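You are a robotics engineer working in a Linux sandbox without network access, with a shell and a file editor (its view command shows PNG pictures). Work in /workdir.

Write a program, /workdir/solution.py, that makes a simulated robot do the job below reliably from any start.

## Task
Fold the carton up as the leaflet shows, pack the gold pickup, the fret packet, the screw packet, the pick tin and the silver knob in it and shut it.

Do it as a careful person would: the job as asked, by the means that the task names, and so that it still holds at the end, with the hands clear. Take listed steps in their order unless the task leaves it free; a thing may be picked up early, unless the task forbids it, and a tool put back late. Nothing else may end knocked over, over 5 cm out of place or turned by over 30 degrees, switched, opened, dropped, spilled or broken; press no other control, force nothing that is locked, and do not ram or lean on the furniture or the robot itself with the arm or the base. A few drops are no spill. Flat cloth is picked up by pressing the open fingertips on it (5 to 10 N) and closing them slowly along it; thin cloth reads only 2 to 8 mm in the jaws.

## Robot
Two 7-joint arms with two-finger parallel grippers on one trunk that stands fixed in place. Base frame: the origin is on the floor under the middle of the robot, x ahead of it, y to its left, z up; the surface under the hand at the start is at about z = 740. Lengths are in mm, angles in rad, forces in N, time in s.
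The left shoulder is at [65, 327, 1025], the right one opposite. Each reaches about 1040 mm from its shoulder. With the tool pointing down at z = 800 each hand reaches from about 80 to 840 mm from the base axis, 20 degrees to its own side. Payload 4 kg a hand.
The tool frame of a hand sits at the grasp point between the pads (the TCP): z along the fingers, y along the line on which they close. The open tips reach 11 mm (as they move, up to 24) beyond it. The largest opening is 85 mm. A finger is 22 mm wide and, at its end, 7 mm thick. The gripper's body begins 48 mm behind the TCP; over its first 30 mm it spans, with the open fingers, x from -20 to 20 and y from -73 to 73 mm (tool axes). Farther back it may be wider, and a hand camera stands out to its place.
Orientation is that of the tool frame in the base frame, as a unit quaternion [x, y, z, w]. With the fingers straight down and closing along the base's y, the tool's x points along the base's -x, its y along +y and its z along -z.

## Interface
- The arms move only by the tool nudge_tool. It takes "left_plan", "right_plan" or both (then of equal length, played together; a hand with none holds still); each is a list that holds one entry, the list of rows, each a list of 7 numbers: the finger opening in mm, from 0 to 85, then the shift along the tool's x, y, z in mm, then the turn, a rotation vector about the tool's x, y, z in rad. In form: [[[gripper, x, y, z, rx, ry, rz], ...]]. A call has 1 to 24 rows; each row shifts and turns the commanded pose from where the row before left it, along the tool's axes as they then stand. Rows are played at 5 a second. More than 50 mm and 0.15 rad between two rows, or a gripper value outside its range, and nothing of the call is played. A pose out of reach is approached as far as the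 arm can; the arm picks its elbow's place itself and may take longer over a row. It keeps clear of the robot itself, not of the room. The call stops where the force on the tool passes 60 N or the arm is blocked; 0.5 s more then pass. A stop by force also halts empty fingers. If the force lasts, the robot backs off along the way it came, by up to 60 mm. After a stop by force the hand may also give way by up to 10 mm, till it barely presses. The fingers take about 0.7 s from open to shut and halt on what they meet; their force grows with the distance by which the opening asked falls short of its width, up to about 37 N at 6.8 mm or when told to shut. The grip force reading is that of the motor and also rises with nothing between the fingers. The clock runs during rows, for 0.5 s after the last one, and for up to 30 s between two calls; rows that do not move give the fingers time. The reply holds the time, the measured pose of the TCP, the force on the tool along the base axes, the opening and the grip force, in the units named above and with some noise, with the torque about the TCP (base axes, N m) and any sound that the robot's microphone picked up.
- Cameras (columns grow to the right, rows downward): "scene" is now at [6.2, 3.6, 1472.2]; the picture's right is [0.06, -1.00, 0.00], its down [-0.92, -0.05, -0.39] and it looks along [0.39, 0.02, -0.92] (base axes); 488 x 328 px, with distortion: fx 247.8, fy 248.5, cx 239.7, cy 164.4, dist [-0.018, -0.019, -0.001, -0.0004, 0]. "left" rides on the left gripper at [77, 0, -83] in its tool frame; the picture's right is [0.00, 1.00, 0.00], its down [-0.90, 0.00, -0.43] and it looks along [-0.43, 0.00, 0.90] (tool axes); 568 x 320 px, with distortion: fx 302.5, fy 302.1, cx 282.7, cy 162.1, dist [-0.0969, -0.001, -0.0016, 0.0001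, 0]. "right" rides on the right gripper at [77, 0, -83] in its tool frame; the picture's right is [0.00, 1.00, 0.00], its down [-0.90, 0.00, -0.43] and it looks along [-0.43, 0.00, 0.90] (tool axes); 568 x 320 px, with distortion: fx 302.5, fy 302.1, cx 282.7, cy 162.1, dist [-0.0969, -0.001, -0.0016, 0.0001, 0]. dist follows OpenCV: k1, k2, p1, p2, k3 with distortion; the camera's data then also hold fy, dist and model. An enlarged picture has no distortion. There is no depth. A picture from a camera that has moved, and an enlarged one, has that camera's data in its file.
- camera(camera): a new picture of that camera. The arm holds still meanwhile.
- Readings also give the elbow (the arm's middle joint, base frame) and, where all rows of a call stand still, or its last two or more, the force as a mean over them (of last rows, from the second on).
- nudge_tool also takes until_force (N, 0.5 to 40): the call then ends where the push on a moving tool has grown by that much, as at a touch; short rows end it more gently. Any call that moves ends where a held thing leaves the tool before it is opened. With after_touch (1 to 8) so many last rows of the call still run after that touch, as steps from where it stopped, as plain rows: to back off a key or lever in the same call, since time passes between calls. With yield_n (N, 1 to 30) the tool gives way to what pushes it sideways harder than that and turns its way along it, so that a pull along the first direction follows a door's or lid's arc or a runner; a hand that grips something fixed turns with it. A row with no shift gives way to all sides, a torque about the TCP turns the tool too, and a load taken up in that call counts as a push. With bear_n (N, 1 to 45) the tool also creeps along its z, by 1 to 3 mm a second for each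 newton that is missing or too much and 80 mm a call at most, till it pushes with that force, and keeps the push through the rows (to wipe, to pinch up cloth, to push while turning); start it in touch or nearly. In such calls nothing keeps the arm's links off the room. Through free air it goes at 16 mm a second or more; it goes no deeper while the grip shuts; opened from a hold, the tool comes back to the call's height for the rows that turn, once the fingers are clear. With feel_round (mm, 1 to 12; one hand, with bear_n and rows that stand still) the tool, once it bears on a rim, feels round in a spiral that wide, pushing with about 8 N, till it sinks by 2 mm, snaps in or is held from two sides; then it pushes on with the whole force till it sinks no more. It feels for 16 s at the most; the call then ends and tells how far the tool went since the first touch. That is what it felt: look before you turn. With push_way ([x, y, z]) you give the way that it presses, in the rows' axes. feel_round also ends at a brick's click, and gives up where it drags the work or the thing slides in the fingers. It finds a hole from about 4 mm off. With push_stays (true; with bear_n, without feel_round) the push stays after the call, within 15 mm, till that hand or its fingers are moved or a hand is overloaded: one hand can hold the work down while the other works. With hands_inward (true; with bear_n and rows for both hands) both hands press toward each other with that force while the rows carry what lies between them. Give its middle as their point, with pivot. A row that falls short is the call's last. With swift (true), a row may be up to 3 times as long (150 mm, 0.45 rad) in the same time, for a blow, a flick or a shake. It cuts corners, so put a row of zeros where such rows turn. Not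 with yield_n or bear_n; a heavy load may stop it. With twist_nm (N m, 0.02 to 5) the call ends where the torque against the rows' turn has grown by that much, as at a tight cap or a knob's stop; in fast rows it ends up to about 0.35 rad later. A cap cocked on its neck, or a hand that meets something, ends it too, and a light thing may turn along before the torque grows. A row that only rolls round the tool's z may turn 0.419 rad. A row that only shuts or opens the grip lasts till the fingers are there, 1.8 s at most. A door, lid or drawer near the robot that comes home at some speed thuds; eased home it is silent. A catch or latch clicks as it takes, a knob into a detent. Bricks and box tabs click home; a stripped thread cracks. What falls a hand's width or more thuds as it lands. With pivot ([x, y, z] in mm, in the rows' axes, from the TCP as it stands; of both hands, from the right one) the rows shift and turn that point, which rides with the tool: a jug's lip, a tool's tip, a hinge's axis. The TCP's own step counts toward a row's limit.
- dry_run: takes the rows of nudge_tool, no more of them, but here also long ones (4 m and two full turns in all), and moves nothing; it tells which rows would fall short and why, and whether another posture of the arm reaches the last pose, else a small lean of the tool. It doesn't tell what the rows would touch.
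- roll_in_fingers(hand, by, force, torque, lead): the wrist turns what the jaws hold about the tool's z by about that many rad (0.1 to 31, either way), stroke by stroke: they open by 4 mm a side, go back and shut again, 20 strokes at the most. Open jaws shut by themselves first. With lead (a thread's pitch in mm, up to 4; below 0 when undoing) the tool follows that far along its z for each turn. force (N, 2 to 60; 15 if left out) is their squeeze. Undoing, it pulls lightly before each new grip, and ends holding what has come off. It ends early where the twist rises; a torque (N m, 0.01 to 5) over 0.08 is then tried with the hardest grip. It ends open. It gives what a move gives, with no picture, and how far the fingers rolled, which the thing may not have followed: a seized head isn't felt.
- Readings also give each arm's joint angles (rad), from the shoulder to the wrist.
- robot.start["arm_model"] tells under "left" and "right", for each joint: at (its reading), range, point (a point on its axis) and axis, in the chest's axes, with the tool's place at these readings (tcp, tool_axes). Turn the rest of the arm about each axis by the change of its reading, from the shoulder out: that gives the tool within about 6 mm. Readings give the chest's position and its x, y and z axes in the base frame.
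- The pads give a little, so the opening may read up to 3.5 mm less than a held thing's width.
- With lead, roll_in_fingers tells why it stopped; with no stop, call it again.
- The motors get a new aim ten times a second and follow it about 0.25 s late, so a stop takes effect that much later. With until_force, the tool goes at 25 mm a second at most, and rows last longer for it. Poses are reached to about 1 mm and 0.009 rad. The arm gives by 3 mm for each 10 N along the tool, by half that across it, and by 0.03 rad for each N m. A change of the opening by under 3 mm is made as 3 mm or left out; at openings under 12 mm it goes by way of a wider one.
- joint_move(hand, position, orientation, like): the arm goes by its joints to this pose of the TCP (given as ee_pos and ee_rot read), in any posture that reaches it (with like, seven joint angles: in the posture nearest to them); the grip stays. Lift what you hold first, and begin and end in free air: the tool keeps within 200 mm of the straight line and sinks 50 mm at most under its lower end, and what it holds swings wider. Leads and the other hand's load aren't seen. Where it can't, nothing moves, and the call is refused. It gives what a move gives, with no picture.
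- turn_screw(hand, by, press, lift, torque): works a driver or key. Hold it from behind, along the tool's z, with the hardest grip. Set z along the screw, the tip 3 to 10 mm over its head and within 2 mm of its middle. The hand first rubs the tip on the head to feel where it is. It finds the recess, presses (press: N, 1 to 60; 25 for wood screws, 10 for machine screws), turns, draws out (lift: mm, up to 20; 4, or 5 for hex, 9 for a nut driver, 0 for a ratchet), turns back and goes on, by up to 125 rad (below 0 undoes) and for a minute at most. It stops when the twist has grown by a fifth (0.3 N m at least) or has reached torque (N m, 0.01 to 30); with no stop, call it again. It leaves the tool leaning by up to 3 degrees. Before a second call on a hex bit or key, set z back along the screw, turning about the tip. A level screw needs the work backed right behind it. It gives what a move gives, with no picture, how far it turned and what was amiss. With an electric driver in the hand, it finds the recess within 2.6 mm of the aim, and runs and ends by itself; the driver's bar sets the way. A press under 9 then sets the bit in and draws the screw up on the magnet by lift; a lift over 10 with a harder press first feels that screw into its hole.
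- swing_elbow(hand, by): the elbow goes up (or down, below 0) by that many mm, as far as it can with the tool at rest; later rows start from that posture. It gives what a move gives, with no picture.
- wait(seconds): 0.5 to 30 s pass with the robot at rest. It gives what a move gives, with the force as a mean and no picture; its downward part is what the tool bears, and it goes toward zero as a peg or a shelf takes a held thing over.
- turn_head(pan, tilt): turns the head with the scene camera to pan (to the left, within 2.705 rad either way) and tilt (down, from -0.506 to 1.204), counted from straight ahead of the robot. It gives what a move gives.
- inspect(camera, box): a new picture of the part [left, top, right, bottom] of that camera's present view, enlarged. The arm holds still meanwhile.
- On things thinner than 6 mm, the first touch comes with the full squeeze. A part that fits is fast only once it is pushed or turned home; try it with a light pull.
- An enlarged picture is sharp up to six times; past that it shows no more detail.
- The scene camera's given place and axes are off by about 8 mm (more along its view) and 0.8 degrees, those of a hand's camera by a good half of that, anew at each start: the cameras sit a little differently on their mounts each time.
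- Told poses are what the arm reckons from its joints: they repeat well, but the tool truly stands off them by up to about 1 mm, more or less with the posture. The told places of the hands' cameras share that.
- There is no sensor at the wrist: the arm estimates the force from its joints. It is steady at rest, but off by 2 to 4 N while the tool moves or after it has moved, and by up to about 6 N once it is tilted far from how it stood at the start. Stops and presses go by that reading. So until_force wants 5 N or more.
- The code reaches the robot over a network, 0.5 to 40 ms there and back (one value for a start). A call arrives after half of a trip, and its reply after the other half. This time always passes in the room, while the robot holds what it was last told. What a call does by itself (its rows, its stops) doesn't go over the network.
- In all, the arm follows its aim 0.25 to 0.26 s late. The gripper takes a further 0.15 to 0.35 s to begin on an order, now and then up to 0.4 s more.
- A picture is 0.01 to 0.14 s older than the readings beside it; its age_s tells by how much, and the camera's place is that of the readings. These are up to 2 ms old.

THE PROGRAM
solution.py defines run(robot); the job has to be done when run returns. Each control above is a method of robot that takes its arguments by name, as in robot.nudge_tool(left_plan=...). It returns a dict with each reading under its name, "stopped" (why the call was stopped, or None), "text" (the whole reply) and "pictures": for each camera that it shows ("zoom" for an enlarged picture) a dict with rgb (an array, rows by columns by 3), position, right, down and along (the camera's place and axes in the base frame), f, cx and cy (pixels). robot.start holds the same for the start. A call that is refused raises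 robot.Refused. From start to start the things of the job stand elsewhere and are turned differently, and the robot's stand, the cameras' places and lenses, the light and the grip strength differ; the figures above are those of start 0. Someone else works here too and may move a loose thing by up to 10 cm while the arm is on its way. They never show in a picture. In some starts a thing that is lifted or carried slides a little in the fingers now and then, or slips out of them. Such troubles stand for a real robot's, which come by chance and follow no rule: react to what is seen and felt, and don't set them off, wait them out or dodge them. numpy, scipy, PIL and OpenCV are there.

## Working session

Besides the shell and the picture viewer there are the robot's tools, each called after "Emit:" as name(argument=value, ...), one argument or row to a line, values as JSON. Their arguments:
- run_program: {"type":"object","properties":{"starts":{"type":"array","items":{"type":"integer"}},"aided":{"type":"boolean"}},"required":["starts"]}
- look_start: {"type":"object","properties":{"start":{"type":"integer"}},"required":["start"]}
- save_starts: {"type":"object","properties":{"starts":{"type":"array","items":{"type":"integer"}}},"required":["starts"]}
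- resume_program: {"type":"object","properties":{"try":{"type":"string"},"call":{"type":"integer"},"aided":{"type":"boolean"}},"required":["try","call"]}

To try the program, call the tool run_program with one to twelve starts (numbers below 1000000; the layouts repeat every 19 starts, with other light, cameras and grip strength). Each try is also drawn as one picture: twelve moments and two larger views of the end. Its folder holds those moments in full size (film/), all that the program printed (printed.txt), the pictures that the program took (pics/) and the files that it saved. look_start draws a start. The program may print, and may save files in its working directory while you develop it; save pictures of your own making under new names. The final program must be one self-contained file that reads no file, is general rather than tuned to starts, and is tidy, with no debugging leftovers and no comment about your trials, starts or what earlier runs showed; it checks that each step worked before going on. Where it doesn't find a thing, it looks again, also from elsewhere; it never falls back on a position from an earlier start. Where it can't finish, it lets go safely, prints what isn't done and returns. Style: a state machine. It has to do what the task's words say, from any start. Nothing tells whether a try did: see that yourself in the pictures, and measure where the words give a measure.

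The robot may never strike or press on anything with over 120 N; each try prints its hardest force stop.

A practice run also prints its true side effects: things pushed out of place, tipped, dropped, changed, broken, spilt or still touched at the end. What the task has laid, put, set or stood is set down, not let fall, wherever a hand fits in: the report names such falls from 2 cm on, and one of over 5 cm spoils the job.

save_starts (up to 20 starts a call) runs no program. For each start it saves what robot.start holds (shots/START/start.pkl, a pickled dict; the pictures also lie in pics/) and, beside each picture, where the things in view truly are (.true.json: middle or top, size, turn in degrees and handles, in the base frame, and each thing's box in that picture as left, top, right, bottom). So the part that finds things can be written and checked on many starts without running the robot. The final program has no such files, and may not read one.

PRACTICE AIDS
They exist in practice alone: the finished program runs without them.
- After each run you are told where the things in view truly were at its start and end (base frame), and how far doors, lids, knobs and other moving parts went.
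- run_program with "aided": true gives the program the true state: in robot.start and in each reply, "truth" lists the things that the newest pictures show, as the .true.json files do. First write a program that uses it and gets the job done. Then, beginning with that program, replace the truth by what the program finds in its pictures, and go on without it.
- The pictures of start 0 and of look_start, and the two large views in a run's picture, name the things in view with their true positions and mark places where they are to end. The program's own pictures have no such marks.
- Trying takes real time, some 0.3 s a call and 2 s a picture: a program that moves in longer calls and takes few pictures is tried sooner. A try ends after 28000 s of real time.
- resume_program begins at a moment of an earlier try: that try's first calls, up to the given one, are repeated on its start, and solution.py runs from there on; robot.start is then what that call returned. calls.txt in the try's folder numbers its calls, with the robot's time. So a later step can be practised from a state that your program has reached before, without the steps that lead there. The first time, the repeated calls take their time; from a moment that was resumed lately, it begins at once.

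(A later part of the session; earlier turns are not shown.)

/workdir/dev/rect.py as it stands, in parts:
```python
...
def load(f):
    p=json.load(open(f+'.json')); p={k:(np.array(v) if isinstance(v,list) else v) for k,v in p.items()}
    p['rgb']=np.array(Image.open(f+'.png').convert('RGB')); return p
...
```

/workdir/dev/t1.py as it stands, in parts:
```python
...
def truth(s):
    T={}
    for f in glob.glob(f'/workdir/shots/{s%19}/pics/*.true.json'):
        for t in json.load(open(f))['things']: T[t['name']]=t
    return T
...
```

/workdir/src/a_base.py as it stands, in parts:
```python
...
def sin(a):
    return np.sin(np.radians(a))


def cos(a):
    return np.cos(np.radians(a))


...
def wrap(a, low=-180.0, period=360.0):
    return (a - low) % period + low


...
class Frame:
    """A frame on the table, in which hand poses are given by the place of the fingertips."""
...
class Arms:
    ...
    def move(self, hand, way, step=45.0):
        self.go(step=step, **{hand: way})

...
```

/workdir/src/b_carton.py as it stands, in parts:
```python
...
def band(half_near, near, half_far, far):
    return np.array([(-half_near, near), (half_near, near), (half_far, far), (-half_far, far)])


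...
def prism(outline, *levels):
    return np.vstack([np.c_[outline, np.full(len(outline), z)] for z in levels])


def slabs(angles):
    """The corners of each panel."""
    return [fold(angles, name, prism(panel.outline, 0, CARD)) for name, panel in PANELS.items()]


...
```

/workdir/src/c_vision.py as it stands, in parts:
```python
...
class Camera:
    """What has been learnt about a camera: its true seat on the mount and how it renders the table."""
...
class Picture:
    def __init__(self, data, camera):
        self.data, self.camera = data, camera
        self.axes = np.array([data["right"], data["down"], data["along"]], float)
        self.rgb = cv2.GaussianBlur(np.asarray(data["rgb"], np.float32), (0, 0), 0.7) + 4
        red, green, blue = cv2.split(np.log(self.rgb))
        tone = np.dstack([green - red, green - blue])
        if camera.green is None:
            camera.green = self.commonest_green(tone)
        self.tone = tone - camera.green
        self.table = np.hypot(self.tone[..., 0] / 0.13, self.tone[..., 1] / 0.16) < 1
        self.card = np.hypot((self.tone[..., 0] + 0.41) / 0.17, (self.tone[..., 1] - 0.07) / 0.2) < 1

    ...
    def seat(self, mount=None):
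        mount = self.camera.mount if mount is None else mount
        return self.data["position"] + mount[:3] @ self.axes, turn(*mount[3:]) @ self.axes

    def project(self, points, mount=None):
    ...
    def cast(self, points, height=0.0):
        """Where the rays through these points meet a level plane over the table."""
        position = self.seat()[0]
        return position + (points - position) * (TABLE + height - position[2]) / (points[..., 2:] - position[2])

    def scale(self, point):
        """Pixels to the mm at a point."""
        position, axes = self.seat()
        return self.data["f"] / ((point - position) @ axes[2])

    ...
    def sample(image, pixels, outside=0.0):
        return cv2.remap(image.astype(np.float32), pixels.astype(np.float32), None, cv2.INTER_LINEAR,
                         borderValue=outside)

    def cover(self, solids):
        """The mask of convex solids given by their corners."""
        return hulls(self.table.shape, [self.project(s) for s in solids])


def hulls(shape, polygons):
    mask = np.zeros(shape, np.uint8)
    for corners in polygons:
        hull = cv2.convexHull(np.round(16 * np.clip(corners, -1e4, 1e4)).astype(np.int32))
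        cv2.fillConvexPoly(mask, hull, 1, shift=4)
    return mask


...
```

```bash
cd /workdir; cat > src/d_items.py <<'E'

# ---------------------------------------------------------------- the things to pack

class Kind(NamedTuple):
    size: tuple
    round: bool
    tones: tuple
    slot: tuple


# Tones are ranges of log(green / red) and log(green / blue), counted from those of the table.
KINDS = {
    "fret packet": Kind((30, 70, 18), False, ((0.05, 2.0), (-1.0, -0.12)), (-3.5, 12)),
    "gold pickup": Kind((37, 69, 23), False, ((-0.68, -0.2), (0.36, 2.0)), (-58, 16)),
    "pick tin": Kind((44, 44, 17), True, ((-3.0, -0.72), (-0.4, 0.25)), (55, 28)),
    "screw packet": Kind((36, 50, 20), False, ((-0.68, -0.2), (0.36, 2.0)), (55, -24)),
    "silver knob": Kind((19, 19, 20), True, ((-0.34, -0.12), (-0.35, 0.06)), (-52, -34))}


class Item(NamedTuple):
    """A thing as it lies: place is x, y and the direction of its width."""
    name: str
    place: np.ndarray
    size: tuple
    match: float = 0.0

    @property
    def round(self):
        return KINDS[self.name].round and abs(self.size[0] - self.size[1]) < 3

    def outline(self, margin=0.0):
        a, b = self.size[0] / 2 + margin, self.size[1] / 2 + margin
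        around = np.arange(0, 360, 30)
        return a * np.c_[cos(around), sin(around)] if self.round else band(a, -b, a, b)

    def solid(self, margin=0.0):
        return Frame(*self.place).point(prism(self.outline(margin), -margin, self.size[2] + margin))


def climb(score, start, steps):
    """Maximises a function by trying steps along each axis and halving them."""
    best, value, steps = np.array(start, float), score(start), np.array(steps, float)
    while steps[0] > 0.4:
        trials = [best + s * move for move in np.diag(steps) if move.any() for s in (1, -1)]
        values = [score(trial) for trial in trials]
        if max(values) > value:
            best, value = trials[np.argmax(values)], max(values)
        else:
            steps /= 2
    return best


def fit_item(picture, item, own):
    """Lays the thing's shape over the pixels of its colour and rates the match."""
    half = int(75 * picture.scale(Frame(*item.place).origin))
    corner = np.round(picture.project(Frame(*item.place).origin)).astype(int) - half
    window = np.dstack(np.meshgrid(*(c + np.arange(2 * half) for c in corner)))
    own, ground = picture.sample(own, window), picture.sample(picture.table | picture.card, window)
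    weight = np.maximum(own, 0.4 * (1 - ground)) - ground * (1 - own)

    def mask(place, margin=0.0):
        return hulls(own.shape, [picture.project(item._replace(place=place).solid(margin)) - corner]) > 0

    def score(place):
        return weight[mask(place)].sum()

    starts = [item.place] if item.round else [item.place + [0, 0, a] for a in range(0, 180, 15)]
    place = climb(score, max(starts, key=score), (4, 4, 0 if item.round else 8))
    inside, ring = mask(place), mask(place, 7) & ~mask(place, 2)
    if not inside.any() or not ring.any():
        return item._replace(match=-1.0)
    clutter = np.maximum(own, (1.0 if item.name == "silver knob" else 0.3) * (1 - ground))
    return item._replace(place=place, match=float(weight[inside].mean() - clutter[ring].mean()))


def sight_items(picture, name, allowed):
    """Fits of a thing to each patch of its colour whose place is allowed, the best first."""
    kind = KINDS[name]
    (a0, a1), (b0, b1) = kind.tones
    own = cv2.inRange(picture.tone, (a0, b0), (a1, b1)) > 0
    if name == "silver knob":
        own &= picture.rgb.sum(2) > 0.8 * cv2.blur(picture.rgb.sum(2), (61, 61))
    count, _, stats, middles = cv2.connectedComponentsWithStats(
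        cv2.morphologyEx(own.astype(np.uint8), cv2.MORPH_OPEN, np.ones((3, 3), np.uint8)))
    w, l, h = kind.size
    found = []
    for area, middle in zip(stats[1:, cv2.CC_STAT_AREA], middles[1:]):
        point = picture.ground(middle, h / 2)
        if allowed(point) and 0.2 < area / picture.scale(point) ** 2 / (w * l) < 5:
            fit = fit_item(picture, Item(name, np.r_[point[:2], 0], kind.size), own)
            if 0.2 < fit.match < 0.65 and name != "silver knob":
                tipped = [fit_item(picture, fit._replace(size=size), own) for size in ((h, l, w), (h, w, l))]
                fit = max([fit] + [t._replace(match=t.match - 0.15) for t in tipped], key=lambda f: f.match)
            found.append(fit)
    return sorted(found, key=lambda f: -f.match)


def find_items(picture, names, allowed, least=0.45):
    """The best match for each thing, with no patch given to two of them."""
    fits = sorted((f for name in names for f in sight_items(picture, name, allowed)), key=lambda f: -f.match)
    found = {}
    for fit in fits:
        taken = any(np.linalg.norm(fit.place[:2] - other.place[:2]) < 22 for other in found.values())
        if fit.match > least and fit.name not in found and not taken:
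            found[fit.name] = fit
    return found

E
python - <<'E'
s=open('/workdir/src/c_vision.py').read()
s=s.replace('''    def scale(self, point):''','''    def ground(self, pixel, height):
        """The point at this height over the table that a pixel shows."""
        position, axes = self.seat()
        aim = np.array(pixel, float)
        for _ in range(4):
            point = position + np.r_[(aim - [self.data["cx"], self.data["cy"]]) / self.data["f"], 1] @ axes * 100
            aim += pixel - self.project(point)
        return self.cast(point, height)

    def scale(self, point):''')
open('/workdir/src/c_vision.py','w').write(s)
E
cat > dev/t3.py <<'E'
import sys; sys.path.insert(0,'/workdir/dev')
from t1 import *
exec(open('/workdir/src/d_items.py').read())
import pickle
CAL=pickle.load(open('/workdir/tmp/cal.pkl','rb'))
def err(f,t):
    y=t['yaw']+(90 if t['size'][0]>t['size'][1] else 0)
    return np.r_[f.place[:2]-t['centre'][:2],0 if f.round else wrap(f.place[2]-y,-90,180)]
for s in (19,22,23,31,32,35):
    P=[p[:-4] for p in sorted(glob.glob(f'/workdir/runs/037_start{s}/pics/*.png')) if '/000_' not in p]
    T=truth(s); S=Camera([6,0.7]); H=Camera([4,0.4]); pl,S.mount,S.green,H.mount,H.green=CAL[s]
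    out=[]
    for f in P[1:3]:
        p=Picture(load(f),S); t0=time.time()
        for n in KINDS:
            fs=sight_items(p,n,lambda q:200<q[0]<1000 and abs(q[1])<600)
            good=[x for x in fs if np.linalg.norm(err(x,T[n])[:2])<15]; bad=[x for x in fs if np.linalg.norm(err(x,T[n])[:2])>=15]
            out.append(f"{n[:4]} "+(f"{good[0].match:.2f} {err(good[0],T[n]).round()}" if good else "-")+(f" /{bad[0].match:.2f}" if bad else ""))
        print(s,'S',' | '.join(out),f'{time.time()-t0:.1f}s'); out=[]
    for f,n in zip(P[7:],["gold pickup", "fret packet", "screw packet", "pick tin", "silver knob"]):
        p=Picture(load(f),H); fs=sight_items(p,n,lambda q:np.linalg.norm(q[:2]-T[n]['centre'][:2])<120)
        out.append(f"{n[:4]} "+(f"{fs[0].match:.2f} {err(fs[0],T[n])}" if fs else "-")+(f" /{fs[1].match:.2f}" if len(fs)>1 else ""))
    print(s,'H',' | '.join(out))
E
python dev/t3.py
```

```text
19 S fret 0.74 [-0. -0. -2.] | gold 0.76 [ 0. -2. -2.] /0.55 | pick 0.67 [3. 1. 0.] | scre 0.93 [-1. -1. -4.] /0.70 | silv 0.32 [ 1. -0.  0.] /0.34 1.2s
19 S fret - | gold 0.79 [-1. -2.  0.] /0.54 | pick 0.78 [ 2. -1.  0.] | scre 0.95 [-2. -1. -2.] /0.68 | silv - /0.05 0.6s
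19 H gold 0.71 [ 0.9 -1.  -1. ] | fret 0.85 [ 2.2 -0.3  0. ] | scre 0.99 [ 1.  -0.6 -1. ] | pick 0.67 [ 1.  -0.4  0. ] | silv 0.42 [ 3.9 -1.1  0. ]
22 S fret 0.79 [ 3. -3.  0.] | gold 0.61 [ 2. -0.  0.] /0.72 | pick 0.66 [ 0. -0.  0.] | scre 0.93 [ 2. -1. -4.] /0.50 | silv 0.16 [ 8. -2.  0.] /0.29 0.7s
22 S fret - | gold - /-0.04 | pick 0.78 [ 2. -2.  0.] | scre 0.23 [-5. -7. 34.] /0.34 | silv 0.14 [ 7. -1.  0.] /-0.08 0.3s
22 H gold 0.68 [0.2 0.1 1. ] | fret 0.79 [ 0.4 -0.9  0. ] | scre 0.72 [-0.2 -1.  -1. ] /0.12 | pick - | silv 0.35 [ 2.3 -0.5  0. ]
23 S fret 0.66 [ 3.  3. -2.] | gold 0.59 [-0.  3. -1.] /0.49 | pick 0.54 [-1.  1.  0.] | scre 0.91 [3. 2. 0.] /0.51 | silv -0.05 [ 8. -0.  0.] /0.31 0.9s
23 S fret 0.76 [3. 3. 0.] | gold 0.73 [-2.  3.  1.] /0.46 | pick 0.68 [-2.  2.  0.] | scre 0.94 [2. 2. 1.] /0.69 | silv -0.00 [6. 2. 0.] /-0.10 0.5s
23 H gold 0.72 [-0.9  1.5  1. ] | fret 0.66 [0.1 0.8 1. ] | scre - | pick 0.76 [-0.8 -0.7  0. ] | silv 0.34 [ 2.1 -0.5  0. ]
31 S fret 0.71 [ 3. -0.  0.] | gold 0.74 [ 1.  0. -1.] /0.68 | pick 0.70 [-3.  1.  0.] | scre 0.96 [ 2. -0.  1.] /0.76 | silv 0.32 [6. 0. 0.] /0.35 0.9s
31 S fret 0.76 [0. 1. 0.] | gold 0.65 [ 1. -0. -1.] /-0.07 | pick 0.79 [ 1. -0.  0.] | scre - /0.62 | silv 0.33 [ 4. -0.  0.] /-0.15 0.5s
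31 H gold 0.68 [ 1.2 -0.3  1. ] | fret 0.85 [ 0.8 -1.2  0. ] | scre 0.99 [-0.5 -0.8  0. ] | pick 0.74 [-1.4 -0.1  0. ] | silv 0.46 [ 1.8 -1.1  0. ] /0.23
32 S fret 0.70 [-1. -0. -1.] | gold 0.48 [-1. -0. -1.] /0.60 | pick 0.63 [-3.  0.  0.] /0.27 | scre 0.91 [1. 1. 4.] /0.50 | silv -0.04 [-3.  1.  0.] /0.19 1.1s
32 S fret 0.75 [-1.  0. -3.] | gold 0.56 [-1. -0.  0.] /0.55 | pick 0.77 [1. 1. 0.] | scre 0.96 [0. 1. 0.] /0.46 | silv 0.03 [2. 1. 0.] /0.09 0.7s
32 H gold 0.69 [-0.5  0.   0. ] | fret 0.81 [0.2 0.1 0. ] | scre 0.98 [-0.6  0.6  0. ] /-0.41 | pick 0.83 [-0.8 -0.8  0. ] | silv 0.11 [ 5.4 -0.2  0. ]
35 S fret 0.78 [-1.  2.  0.] | gold 0.61 [-1.  0. -4.] /0.49 | pick 0.71 [-3.  1.  0.] | scre 0.93 [ 1.  0. -3.] /0.56 | silv 0.22 [ 1. -0.  0.] /0.18 0.7s
35 S fret - | gold - /-0.04 | pick 0.74 [-1. -1.  0.] | scre - /0.24 | silv 0.13 [-6.  3.  0.] /-0.09 0.4s
35 H gold 0.63 [ 0.1  1.3 -2. ] | fret 0.81 [1.4 0.3 0. ] | scre 0.61 [ 1.5 -0.4  0. ] | pick 0.80 [ 1.2 -0.1  0. ] | silv 0.39 [1.3 1.2 0. ]
```

```bash
cd /workdir; cat > dev/t4.py <<'E'
import sys; sys.path.insert(0,'/workdir/dev')
from t1 import *
exec(open('/workdir/src/d_items.py').read())
import pickle
CAL=pickle.load(open('/workdir/tmp/cal.pkl','rb'))
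rows=[]
for s in (19,22,23,31,32,35):
    P=[p[:-4] for p in sorted(glob.glob(f'/workdir/runs/037_start{s}/pics/*.png')) if '/000_' not in p]
    T=truth(s); S=Camera([6,0.7]); H=Camera([4,0.4]); pl,S.mount,S.green,H.mount,H.green=CAL[s]
    row=[]
    for f,c,n in ((P[2] if s not in(35,) else P[3],S,'silver knob'),(P[11],H,'silver knob'),(P[10],H,'pick tin'),(P[9],H,'screw packet')):
        p=Picture(load(f),c); t=T[n]; y=t['yaw']+(90 if t['size'][0]>t['size'][1] else 0)
        it=Item(n,np.array([*t['centre'][:2],y]),KINDS[n].size); c0=p.project(np.array(t['centre'])); k=75/(p.scale(np.array(t['centre']))*(25 if 'knob' in n else 45))
        M=np.array([[k,0,75-k*c0[0]],[0,k,75-k*c0[1]]])
        a=cv2.warpAffine(p.data['rgb'],M,(150,150),flags=cv2.INTER_CUBIC)
        b=cv2.warpAffine(np.dstack([p.card,p.table,0*p.card]).astype(np.uint8)*200,M,(150,150),flags=cv2.INTER_NEAREST)
        h=cv2.convexHull(((p.project(it.solid())-c0)*k+75).astype(np.int32))
        cv2.polylines(a,[h],True,(255,0,255),1); cv2.polylines(b,[h],True,(255,255,255),1); row+=[a,b]
    rows.append(np.hstack(row))
cv2.imwrite('/workdir/tmp/m.png',np.vstack(rows)[...,::-1])
E
python dev/t4.py
```

```text
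(no output)
```

View /workdir/tmp/m.png

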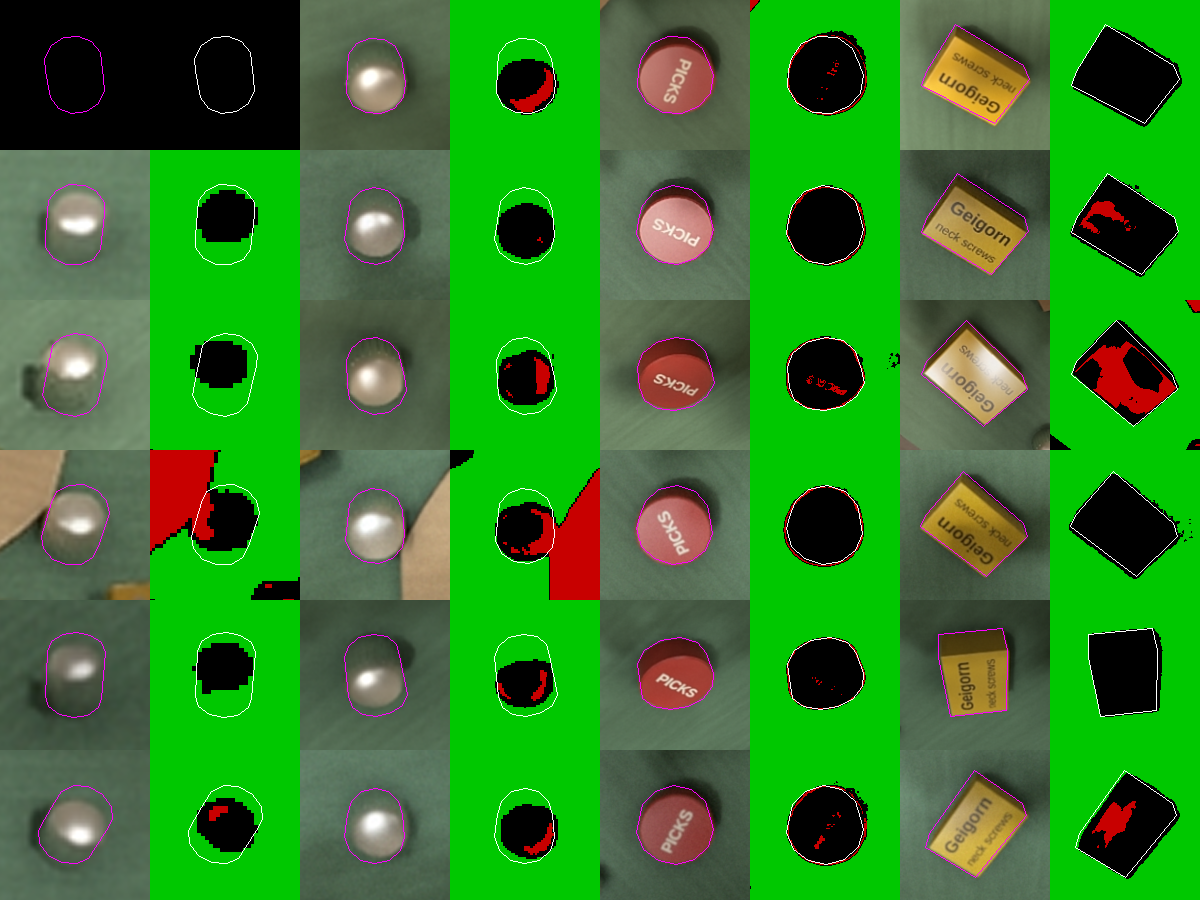

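```bash
cd /workdir; cat > src/d_items.py <<'E'

# ---------------------------------------------------------------- the things to pack

class Kind(NamedTuple):
    size: tuple
    round: bool
    colour: str
    slot: tuple


KINDS = {"fret packet": Kind((30, 70, 18), False, "teal", (-3.5, 12)),
         "gold pickup": Kind((37, 69, 23), False, "yellow", (-58, 16)),
         "pick tin": Kind((44, 44, 17), True, "red", (55, 28)),
         "screw packet": Kind((36, 50, 20), False, "yellow", (55, -24)),
         "silver knob": Kind((19, 19, 20), True, "silver", (-52, -34))}

# Least and greatest log(green / red) and log(green / blue), counted from those of the table.
COLOURS = {"teal": ((0.05, -1.0), (2.0, -0.12)), "yellow": ((-0.68, 0.36), (-0.2, 2.0)),
           "red": ((-3.0, -0.4), (-0.6, 0.2)), "silver": ((-0.36, -0.35), (-0.12, 0.02))}


class Item(NamedTuple):
    """A thing as it lies: place is x, y and the direction of its width."""
    name: str
    place: np.ndarray
    size: tuple
    match: float = 0.0

    @property
    def round(self):
        return KINDS[self.name].round and abs(self.size[0] - self.size[1]) < 3

    def outline(self, margin=0.0):
        a, b = self.size[0] / 2 + margin, self.size[1] / 2 + margin
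        around = np.arange(0, 360, 30)
        return a * np.c_[cos(around), sin(around)] if self.round else band(a, -b, a, b)

    def solid(self, margin=0.0):
        return Frame(*self.place).point(prism(self.outline(margin), 0, self.size[2]))

    def showing(self, margin=0.0):
        """The part that stands out in pictures: the knob's side mirrors whatever it stands on."""
        if KINDS[self.name].colour == "silver":
            return Frame(*self.place).point(prism(self.outline(margin), 14.5, 17))
        return self.solid(margin)


def climb(score, start, steps):
    """Maximises a function by trying steps along each axis and halving them."""
    best, value, steps = np.array(start, float), score(start), np.array(steps, float)
    while steps[0] > 0.4:
        trials = [best + s * move for move in np.diag(steps) if move.any() for s in (1, -1)]
        values = [score(trial) for trial in trials]
        if max(values) > value:
            best, value = trials[np.argmax(values)], max(values)
        else:
            steps /= 2
    return best


def fit_item(picture, item, own, plain):
    """Lays a thing's shape over the pixels that may belong to it and rates the match."""
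    middle = Frame(*item.place).point([0, 0, 10])
    half = int((20 + item.size[1] * 0.8) * picture.scale(middle))
    corner = np.round(picture.project(middle)).astype(int) - half
    window = np.dstack(np.meshgrid(*(c + np.arange(2 * half) for c in corner)))
    own, body = picture.sample(own, window), picture.sample(own | plain, window)

    def mask(place, margin=0.0):
        return hulls(own.shape, [picture.project(item._replace(place=place).showing(margin)) - corner]) > 0

    def score(place):
        inside = mask(place)
        return (body[inside] + 0.2 * own[inside]).sum() / max(inside.sum(), 1) + 0.3 * (inside * body).sum() / body.sum()

    starts = [item.place] if item.round else [item.place + [0, 0, a] for a in range(0, 180, 15)]
    place = climb(score, max(starts, key=score), (4, 4, 0 if item.round else 8))
    inside, ring = mask(place), mask(place, 8) & ~mask(place, 3)
    if not inside.any() or not ring.any():
        return item
    match = 2 * body[inside].mean() - 1 - body[ring].mean() - 2 * max(0.0, 0.25 - own[inside].mean())
    return item._replace(place=place, match=float(match))


def find_items(picture, carton_cover, allowed, least=0.5):
    """The best match for each thing whose place is allowed, with no patch given to two of them."""
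    near_carton = cv2.dilate(carton_cover, np.ones((7, 7), np.uint8)) > 0
    foreground = ~picture.table & ~(picture.card & near_carton)
    masks = {colour: foreground & (cv2.inRange(picture.tone, *bounds) > 0) for colour, bounds in COLOURS.items()}
    light = picture.rgb.sum(2)
    masks["silver"] &= light > 0.9 * cv2.blur(light, (61, 61))
    plain = foreground & ~masks["teal"] & ~masks["yellow"] & ~masks["red"]
    fits = []
    for name, kind in KINDS.items():
        own, (w, l, h) = masks[kind.colour], kind.size
        patches = cv2.morphologyEx(own.astype(np.uint8), cv2.MORPH_OPEN, np.ones((3, 3), np.uint8))
        _, _, stats, middles = cv2.connectedComponentsWithStats(patches)
        for area, middle in zip(stats[1:, cv2.CC_STAT_AREA], middles[1:]):
            point = picture.ground(middle, h * 0.7)
            if not allowed(point) or not 0.1 < area / picture.scale(point) ** 2 / (w * l) < 5:
                continue
            fit = fit_item(picture, Item(name, np.r_[point[:2], 0], kind.size), own, plain)
            fits.append(fit)
            if 0.1 < fit.match < 0.7 and kind.colour != "silver":
                tipped = (fit_item(picture, fit._replace(size=size), own, plain) for size in ((h, l, w), (h, w, l)))
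                fits += [t._replace(match=t.match - 0.2) for t in tipped]
    found = {}
    for fit in sorted(fits, key=lambda f: -f.match):
        taken = any(np.linalg.norm(fit.place[:2] - other.place[:2]) < 22 for other in found.values())
        if fit.match > least and fit.name not in found and not taken:
            found[fit.name] = fit
    return found

E
cat > dev/t3.py <<'E'
import sys; sys.path.insert(0,'/workdir/dev')
from t1 import *
exec(open('/workdir/src/d_items.py').read().replace("    found = {}\n","    found = {}; globals()['FITS']=fits\n"))
import pickle
CAL=pickle.load(open('/workdir/tmp/cal.pkl','rb'))
def err(f,t):
    y=t['yaw']+(90 if t['size'][0]>t['size'][1] else 0)
    return np.r_[f.place[:2]-t['centre'][:2],0 if f.round else wrap(f.place[2]-y,-90,180)]
for s in (19,22,23,31,32,35):
    P=[p[:-4] for p in sorted(glob.glob(f'/workdir/runs/037_start{s}/pics/*.png')) if '/000_' not in p]
    T=truth(s); S=Camera([6,0.7]); H=Camera([4,0.4]); pl,S.mount,S.green,H.mount,H.green=CAL[s]
    cov=lambda p:p.cover([Frame(*pl).point(x) for x in slabs({})])
    def rep(n,found):
        bad=[x.match for x in FITS if x.name==n and all(np.linalg.norm(x.place[:2]-T[k]['centre'][:2])>15 for k in KINDS)]
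        return f"{n[:4]} "+(f"{found[n].match:.2f} {err(found[n],T[n])}"+('TIP' if found[n].size!=KINDS[n].size else '') if n in found else "-")+(f" /{max(bad):.2f}" if bad and max(bad)>0 else "")
    for f in P[1:3]:
        p=Picture(load(f),S); t0=time.time(); found=find_items(p,cov(p),lambda q:200<q[0]<1000 and abs(q[1])<600,0.2)
        print(s,'S',' | '.join(rep(n,found) for n in KINDS),f'{time.time()-t0:.1f}s')
    out=[]
    for f,n in zip(P[7:],["gold pickup", "fret packet", "screw packet", "pick tin", "silver knob"]):
        p=Picture(load(f),H); out.append(rep(n,find_items(p,cov(p),lambda q:np.linalg.norm(q[:2]-T[n]['centre'][:2])<120,0.2)))
    print(s,'H',' | '.join(out))
E
python dev/t3.py
```

```text
19 S fret 0.89 [ 0.4 -0.4 -1. ] | gold 0.96 [ 0.2 -2.3 -4. ] /0.54 | pick 0.97 [ 2.2 -0.1  0. ] | scre 0.99 [-1.  -0.7  2. ] | silv 0.99 [  42.1 -335.9    0. ] /0.99 1.6s
19 S fret - | gold 0.93 [-0.8 -2.3  0. ] /0.51 | pick 1.00 [ 0.9 -1.1  0. ] | scre 1.00 [-1.2 -1.3 -2. ] /0.33 | silv 0.98 [  41.4 -336.9    0. ] /0.98 2.9s
19 H gold 0.95 [ 1.2 -1.   0. ] | fret 0.96 [ 1.9 -0.3  0. ] | scre 1.00 [ 1.  -1.2 -1. ] /0.10 | pick 0.98 [ 1.5 -0.2  0. ] | silv 0.97 [ 1.5 -0.   0. ]
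22 S fret 0.89 [ 1.6 -1.9  2. ] | gold 0.94 [ 2.3 -0.7  2. ] | pick 0.99 [ 2.5 -1.1  0. ] | scre 0.99 [ 2.2 -1.5 -4. ] /0.01 | silv 0.98 [-256.9 -402.5    0. ] /0.98 0.8s
22 S fret - | gold - /0.26 | pick 1.00 [ 1.4 -1.1  0. ] | scre 0.45 [  62.1 -349.4  -56. ] /0.45 | silv 0.91 [-1.  -0.4  0. ] /0.51 0.7s
22 H gold 0.91 [ 0.1 -0.3 -1. ] | fret 0.90 [ 0.2 -1.3 -1. ] | scre 1.00 [-0.7 -0.6  0. ] /0.54 | pick 1.00 [ 0.6 -0.4  0. ] | silv 0.84 [-1.   0.7  0. ]
23 S fret 0.79 [1.9 4.8 2. ] | gold 0.94 [-0.6  2.5  1. ] /0.31 | pick 0.94 [2.3 2.3 0. ] | scre 1.00 [2.9 2.4 0. ] /0.28 | silv 0.82 [ 342.9 -212.     0. ] /0.82 1.0s
23 S fret 0.86 [1.4 4.1 2. ] | gold 0.91 [-2.6  2.1  0. ] /0.29 | pick 1.00 [-0.5  2.1  0. ] | scre 1.00 [1.7 1.3 1. ] /0.21 | silv 0.98 [ 341.2 -214.     0. ] /0.98 1.1s
23 H gold 0.89 [-0.9  1.2  1. ] | fret 0.76 [0.3 0.6 1. ] | scre 0.84 [0.7 1.3 0. ] | pick 0.99 [-1.1 -0.8  0. ] | silv 0.88 [-1.8  0.3  0. ]
31 S fret 0.83 [-1.1  3.6 -1. ] /0.43 | gold 0.92 [ 1. -0. -4.] /0.01 | pick 0.99 [1.  0.3 0. ] | scre 0.98 [2.3 0.5 4. ] /0.01 | silv 0.74 [  33.8 -284.1    0. ] /0.74 0.8s
31 S fret 0.92 [0.2 1.2 0. ] | gold 0.91 [ 0.3  0.2 -1. ] | pick 1.00 [-0.3  0.7  0. ] | scre 0.36 [150.5 -95.1  42. ] /0.36 | silv 0.97 [-103.1 -289.3    0. ] /0.97 0.8s
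31 H gold 0.96 [ 1.1 -0.3  1. ] | fret 0.97 [ 1.2 -1.2  0. ] | scre 0.99 [-0.5 -0.6 -1. ] | pick 1.00 [-0.9 -0.   0. ] | silv 0.87 [-0.6  0.1  0. ] /0.46
32 S fret 0.83 [-0.1 -0.2 -3. ] | gold 0.95 [-0.4  0.2 -1. ] | pick 0.97 [0.1 1.8 0. ] /0.20 | scre 0.96 [0.9 2.  1. ] /0.07 | silv 0.81 [0.7 2.1 0. ] /0.79 0.5s
32 S fret 0.88 [-0.2 -1.5  0. ] | gold 0.92 [-0.8 -0.5  1. ] /0.27 | pick 1.00 [-0.2  0.2  0. ] | scre 0.99 [1.3 0.7 0. ] /0.51 | silv 0.93 [ 151.3 -316.6    0. ] /0.93 0.9s
32 H gold 0.91 [-0.6  0.1  0. ] | fret 0.92 [ 0.5 -0.4  1. ] | scre 1.00 [-0.4  0.8  0. ] /0.40 | pick 1.00 [-0.5 -0.4  0. ] | silv 0.89 [-1.3 -0.6  0. ]
35 S fret 0.92 [-0.7  1.8  0. ] | gold 0.91 [0.2 0.1 0. ] /0.08 | pick 0.99 [-1.2  0.4  0. ] | scre 1.00 [-0.5  0.   2. ] /0.23 | silv 0.96 [-114.5 -180.3    0. ] /0.96 0.7s
35 S fret - | gold - /0.09 | pick 1.00 [-2.   0.5  0. ] | scre - /0.15 | silv 0.59 [-2.8  1.5  0. ] /0.48 0.4s
35 H gold 0.85 [-0.9  0.8 -2. ] | fret 0.94 [ 1.3  0.6 -1. ] | scre 1.00 [ 1.4 -0.7  0. ] | pick 0.99 [ 1.2 -0.6  0. ] | silv 0.88 [0.2 1.4 0. ]
```

```bash
cd /workdir; cat > dev/t5.py <<'E'
import sys; sys.path.insert(0,'/workdir/dev')
from t1 import *
exec(open('/workdir/src/d_items.py').read().replace("    found = {}\n","    found = {}; globals()['FITS']=fits\n"))
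import pickle
CAL=pickle.load(open('/workdir/tmp/cal.pkl','rb')); G=[];B=[]
for s in (19,22,23,31,32,35):
    P=[p[:-4] for p in sorted(glob.glob(f'/workdir/runs/037_start{s}/pics/*.png')) if '/000_' not in p]
    T=truth(s); S=Camera([6,0.7]); H=Camera([4,0.4]); pl,S.mount,S.green,H.mount,H.green=CAL[s]
    for f,c in [(f,S) for f in P[2:4]]+[(f,H) for f in P[7:]]:
        p=Picture(load(f),c); find_items(p,p.cover([Frame(*pl).point(x) for x in slabs({})]),lambda q:200<q[0]<1000 and abs(q[1])<600,0.2)
        for x in FITS:
            if x.name!='silver knob' or x.match<0.4: continue
            m=Frame(*x.place).point([0,0,16]); c0=p.project(m); k=40/(p.scale(m)*20); M=np.array([[k,0,40-k*c0[0]],[0,k,40-k*c0[1]]])
            a=cv2.warpAffine(p.data['rgb'],M,(80,96),flags=cv2.INTER_CUBIC); a[80:]=0
            L=p.rgb.sum(2); ins=p.cover([x.showing(-3)])>0; al=p.cover([x.showing(0)])>0; ring=(p.cover([x.showing(12)])>0)&~(p.cover([x.showing(4)])>0); t=np.median(L[ring])
            cv2.putText(a,f'{L[ins].max()/t:.1f} {np.percentile(L[ins],10)/t:.1f} {L[al].mean()/t:.1f}',(0,91),0,0.36,(255,255,0)); cv2.putText(a,f'{x.match:.2f}',(0,10),0,0.36,(255,255,0))
            (G if np.linalg.norm(x.place[:2]-T['silver knob']['centre'][:2])<15 else B).append(a)
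def rows(L,n=16):
    L=L+[L[0]*0]*(-len(L)%n); return [np.hstack(L[i:i+n]) for i in range(0,len(L),n)]
cv2.imwrite('/workdir/tmp/m.png',np.vstack(rows(G)+rows(B))[...,::-1])
E
python dev/t5.py
```

```text
(no output)
```

View /workdir/tmp/m.png

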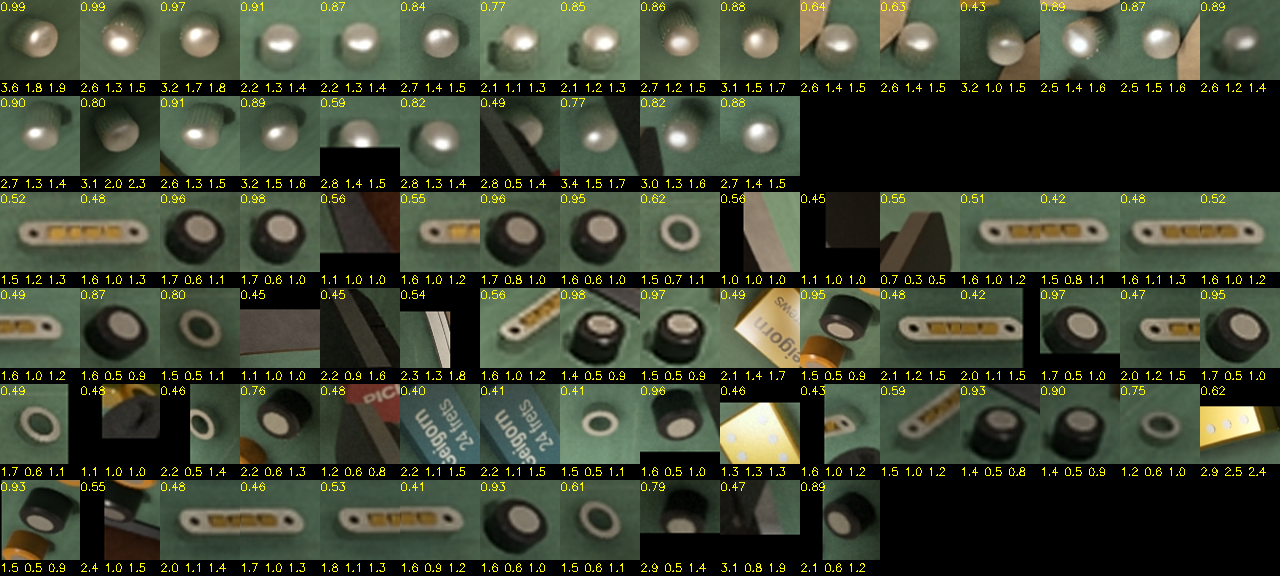

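```bash
cd /workdir; python - <<'E'
s=open('/workdir/src/d_items.py').read()
s=s.replace('''    own, body = picture.sample(own, window), picture.sample(own | plain, window)
''','''    own, body = picture.sample(own, window), picture.sample(own | plain, window)
    clutter = np.maximum(body, 0.5 * picture.sample(~picture.table & ~picture.card, window, 2))
''')
s=s.replace('''    match = 2 * body[inside].mean() - 1 - body[ring].mean() - 2 * max(0.0, 0.25 - own[inside].mean())
''','''    match = 2 * body[inside].mean() - 1 - clutter[ring].mean() - 2 * max(0.0, 0.25 - own[inside].mean())
    if KINDS[item.name].colour == "silver":
        # Unlike the other small parts, the dome has a highlight and no dark spot.
        light = picture.sample(picture.light, window, 1)
        around = np.median((light / (1 + 0.4 * picture.sample(picture.card, window)))[ring])
        dim, peak = np.percentile(light[mask(place, -3)], [10, 100]) / around
        match -= 2 * max(0.0, 1 - dim) + 0.7 * max(0.0, 2 - peak)
''')
s=s.replace('''    light = picture.rgb.sum(2)
    masks["silver"] &= light > 0.9 * cv2.blur(light, (61, 61))
''','''    masks["silver"] &= picture.light > 0.9 * cv2.blur(picture.light, (61, 61))
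''').replace("np.ones((7, 7), np.uint8)) > 0","np.ones((5, 5), np.uint8)) > 0").replace("if not inside.any() or not ring.any():","if not mask(place, -3).any() or not ring.any():")
open('/workdir/src/d_items.py','w').write(s)
s=open('/workdir/src/c_vision.py').read()
s=s.replace('''        self.rgb = cv2.GaussianBlur(np.asarray(data["rgb"], np.float32), (0, 0), 0.7) + 4
        red, green, blue = cv2.split(np.log(self.rgb))
''','''        rgb = cv2.GaussianBlur(np.asarray(data["rgb"], np.float32), (0, 0), 0.7) + 4
        self.light = rgb.sum(2)
        red, green, blue = cv2.split(np.log(rgb))
''')
open('/workdir/src/c_vision.py','w').write(s)
E
python dev/t3.py | grep -o "silv.*\|^.. [SH]" | paste - - | cut -c1-80
```

```text
19 S	silv 0.86 [ 1.7 -0.4  0. ] /0.46 1.5s
19 S	silv - /0.19 2.9s
19 H	silv 0.97 [ 1.5 -0.   0. ]
22 S	silv 0.72 [-0.1  1.1  0. ] /0.50 1.0s
22 S	silv 0.91 [-1.  -0.4  0. ] /0.33 1.0s
22 H	silv 0.84 [-1.   0.7  0. ]
23 S	silv 0.65 [0.5 3.4 0. ] /0.24 1.2s
23 S	silv 0.77 [0.2 2.2 0. ] /0.31 1.6s
23 H	silv 0.88 [-1.8  0.3  0. ]
31 S	silv 0.74 [  33.8 -284.1    0. ] /0.74 0.9s
31 S	silv 0.72 [-1.   0.3  0. ] /0.46 0.9s
31 H	silv 0.92 [-0.  -0.3  0. ] /0.14
32 S	silv 0.81 [0.7 2.1 0. ] /0.33 0.8s
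32 S	silv 0.89 [-2.1  1.2  0. ] /0.32 1.4s
32 H	silv 0.89 [-1.3 -0.6  0. ]
35 S	silv 0.86 [-2.9  2.2  0. ] /0.51 0.8s
35 S	silv 0.44 [  93.8 -189.5    0. ] /0.44 0.5s
35 H	silv 0.88 [0.2 1.4 0. ]
```

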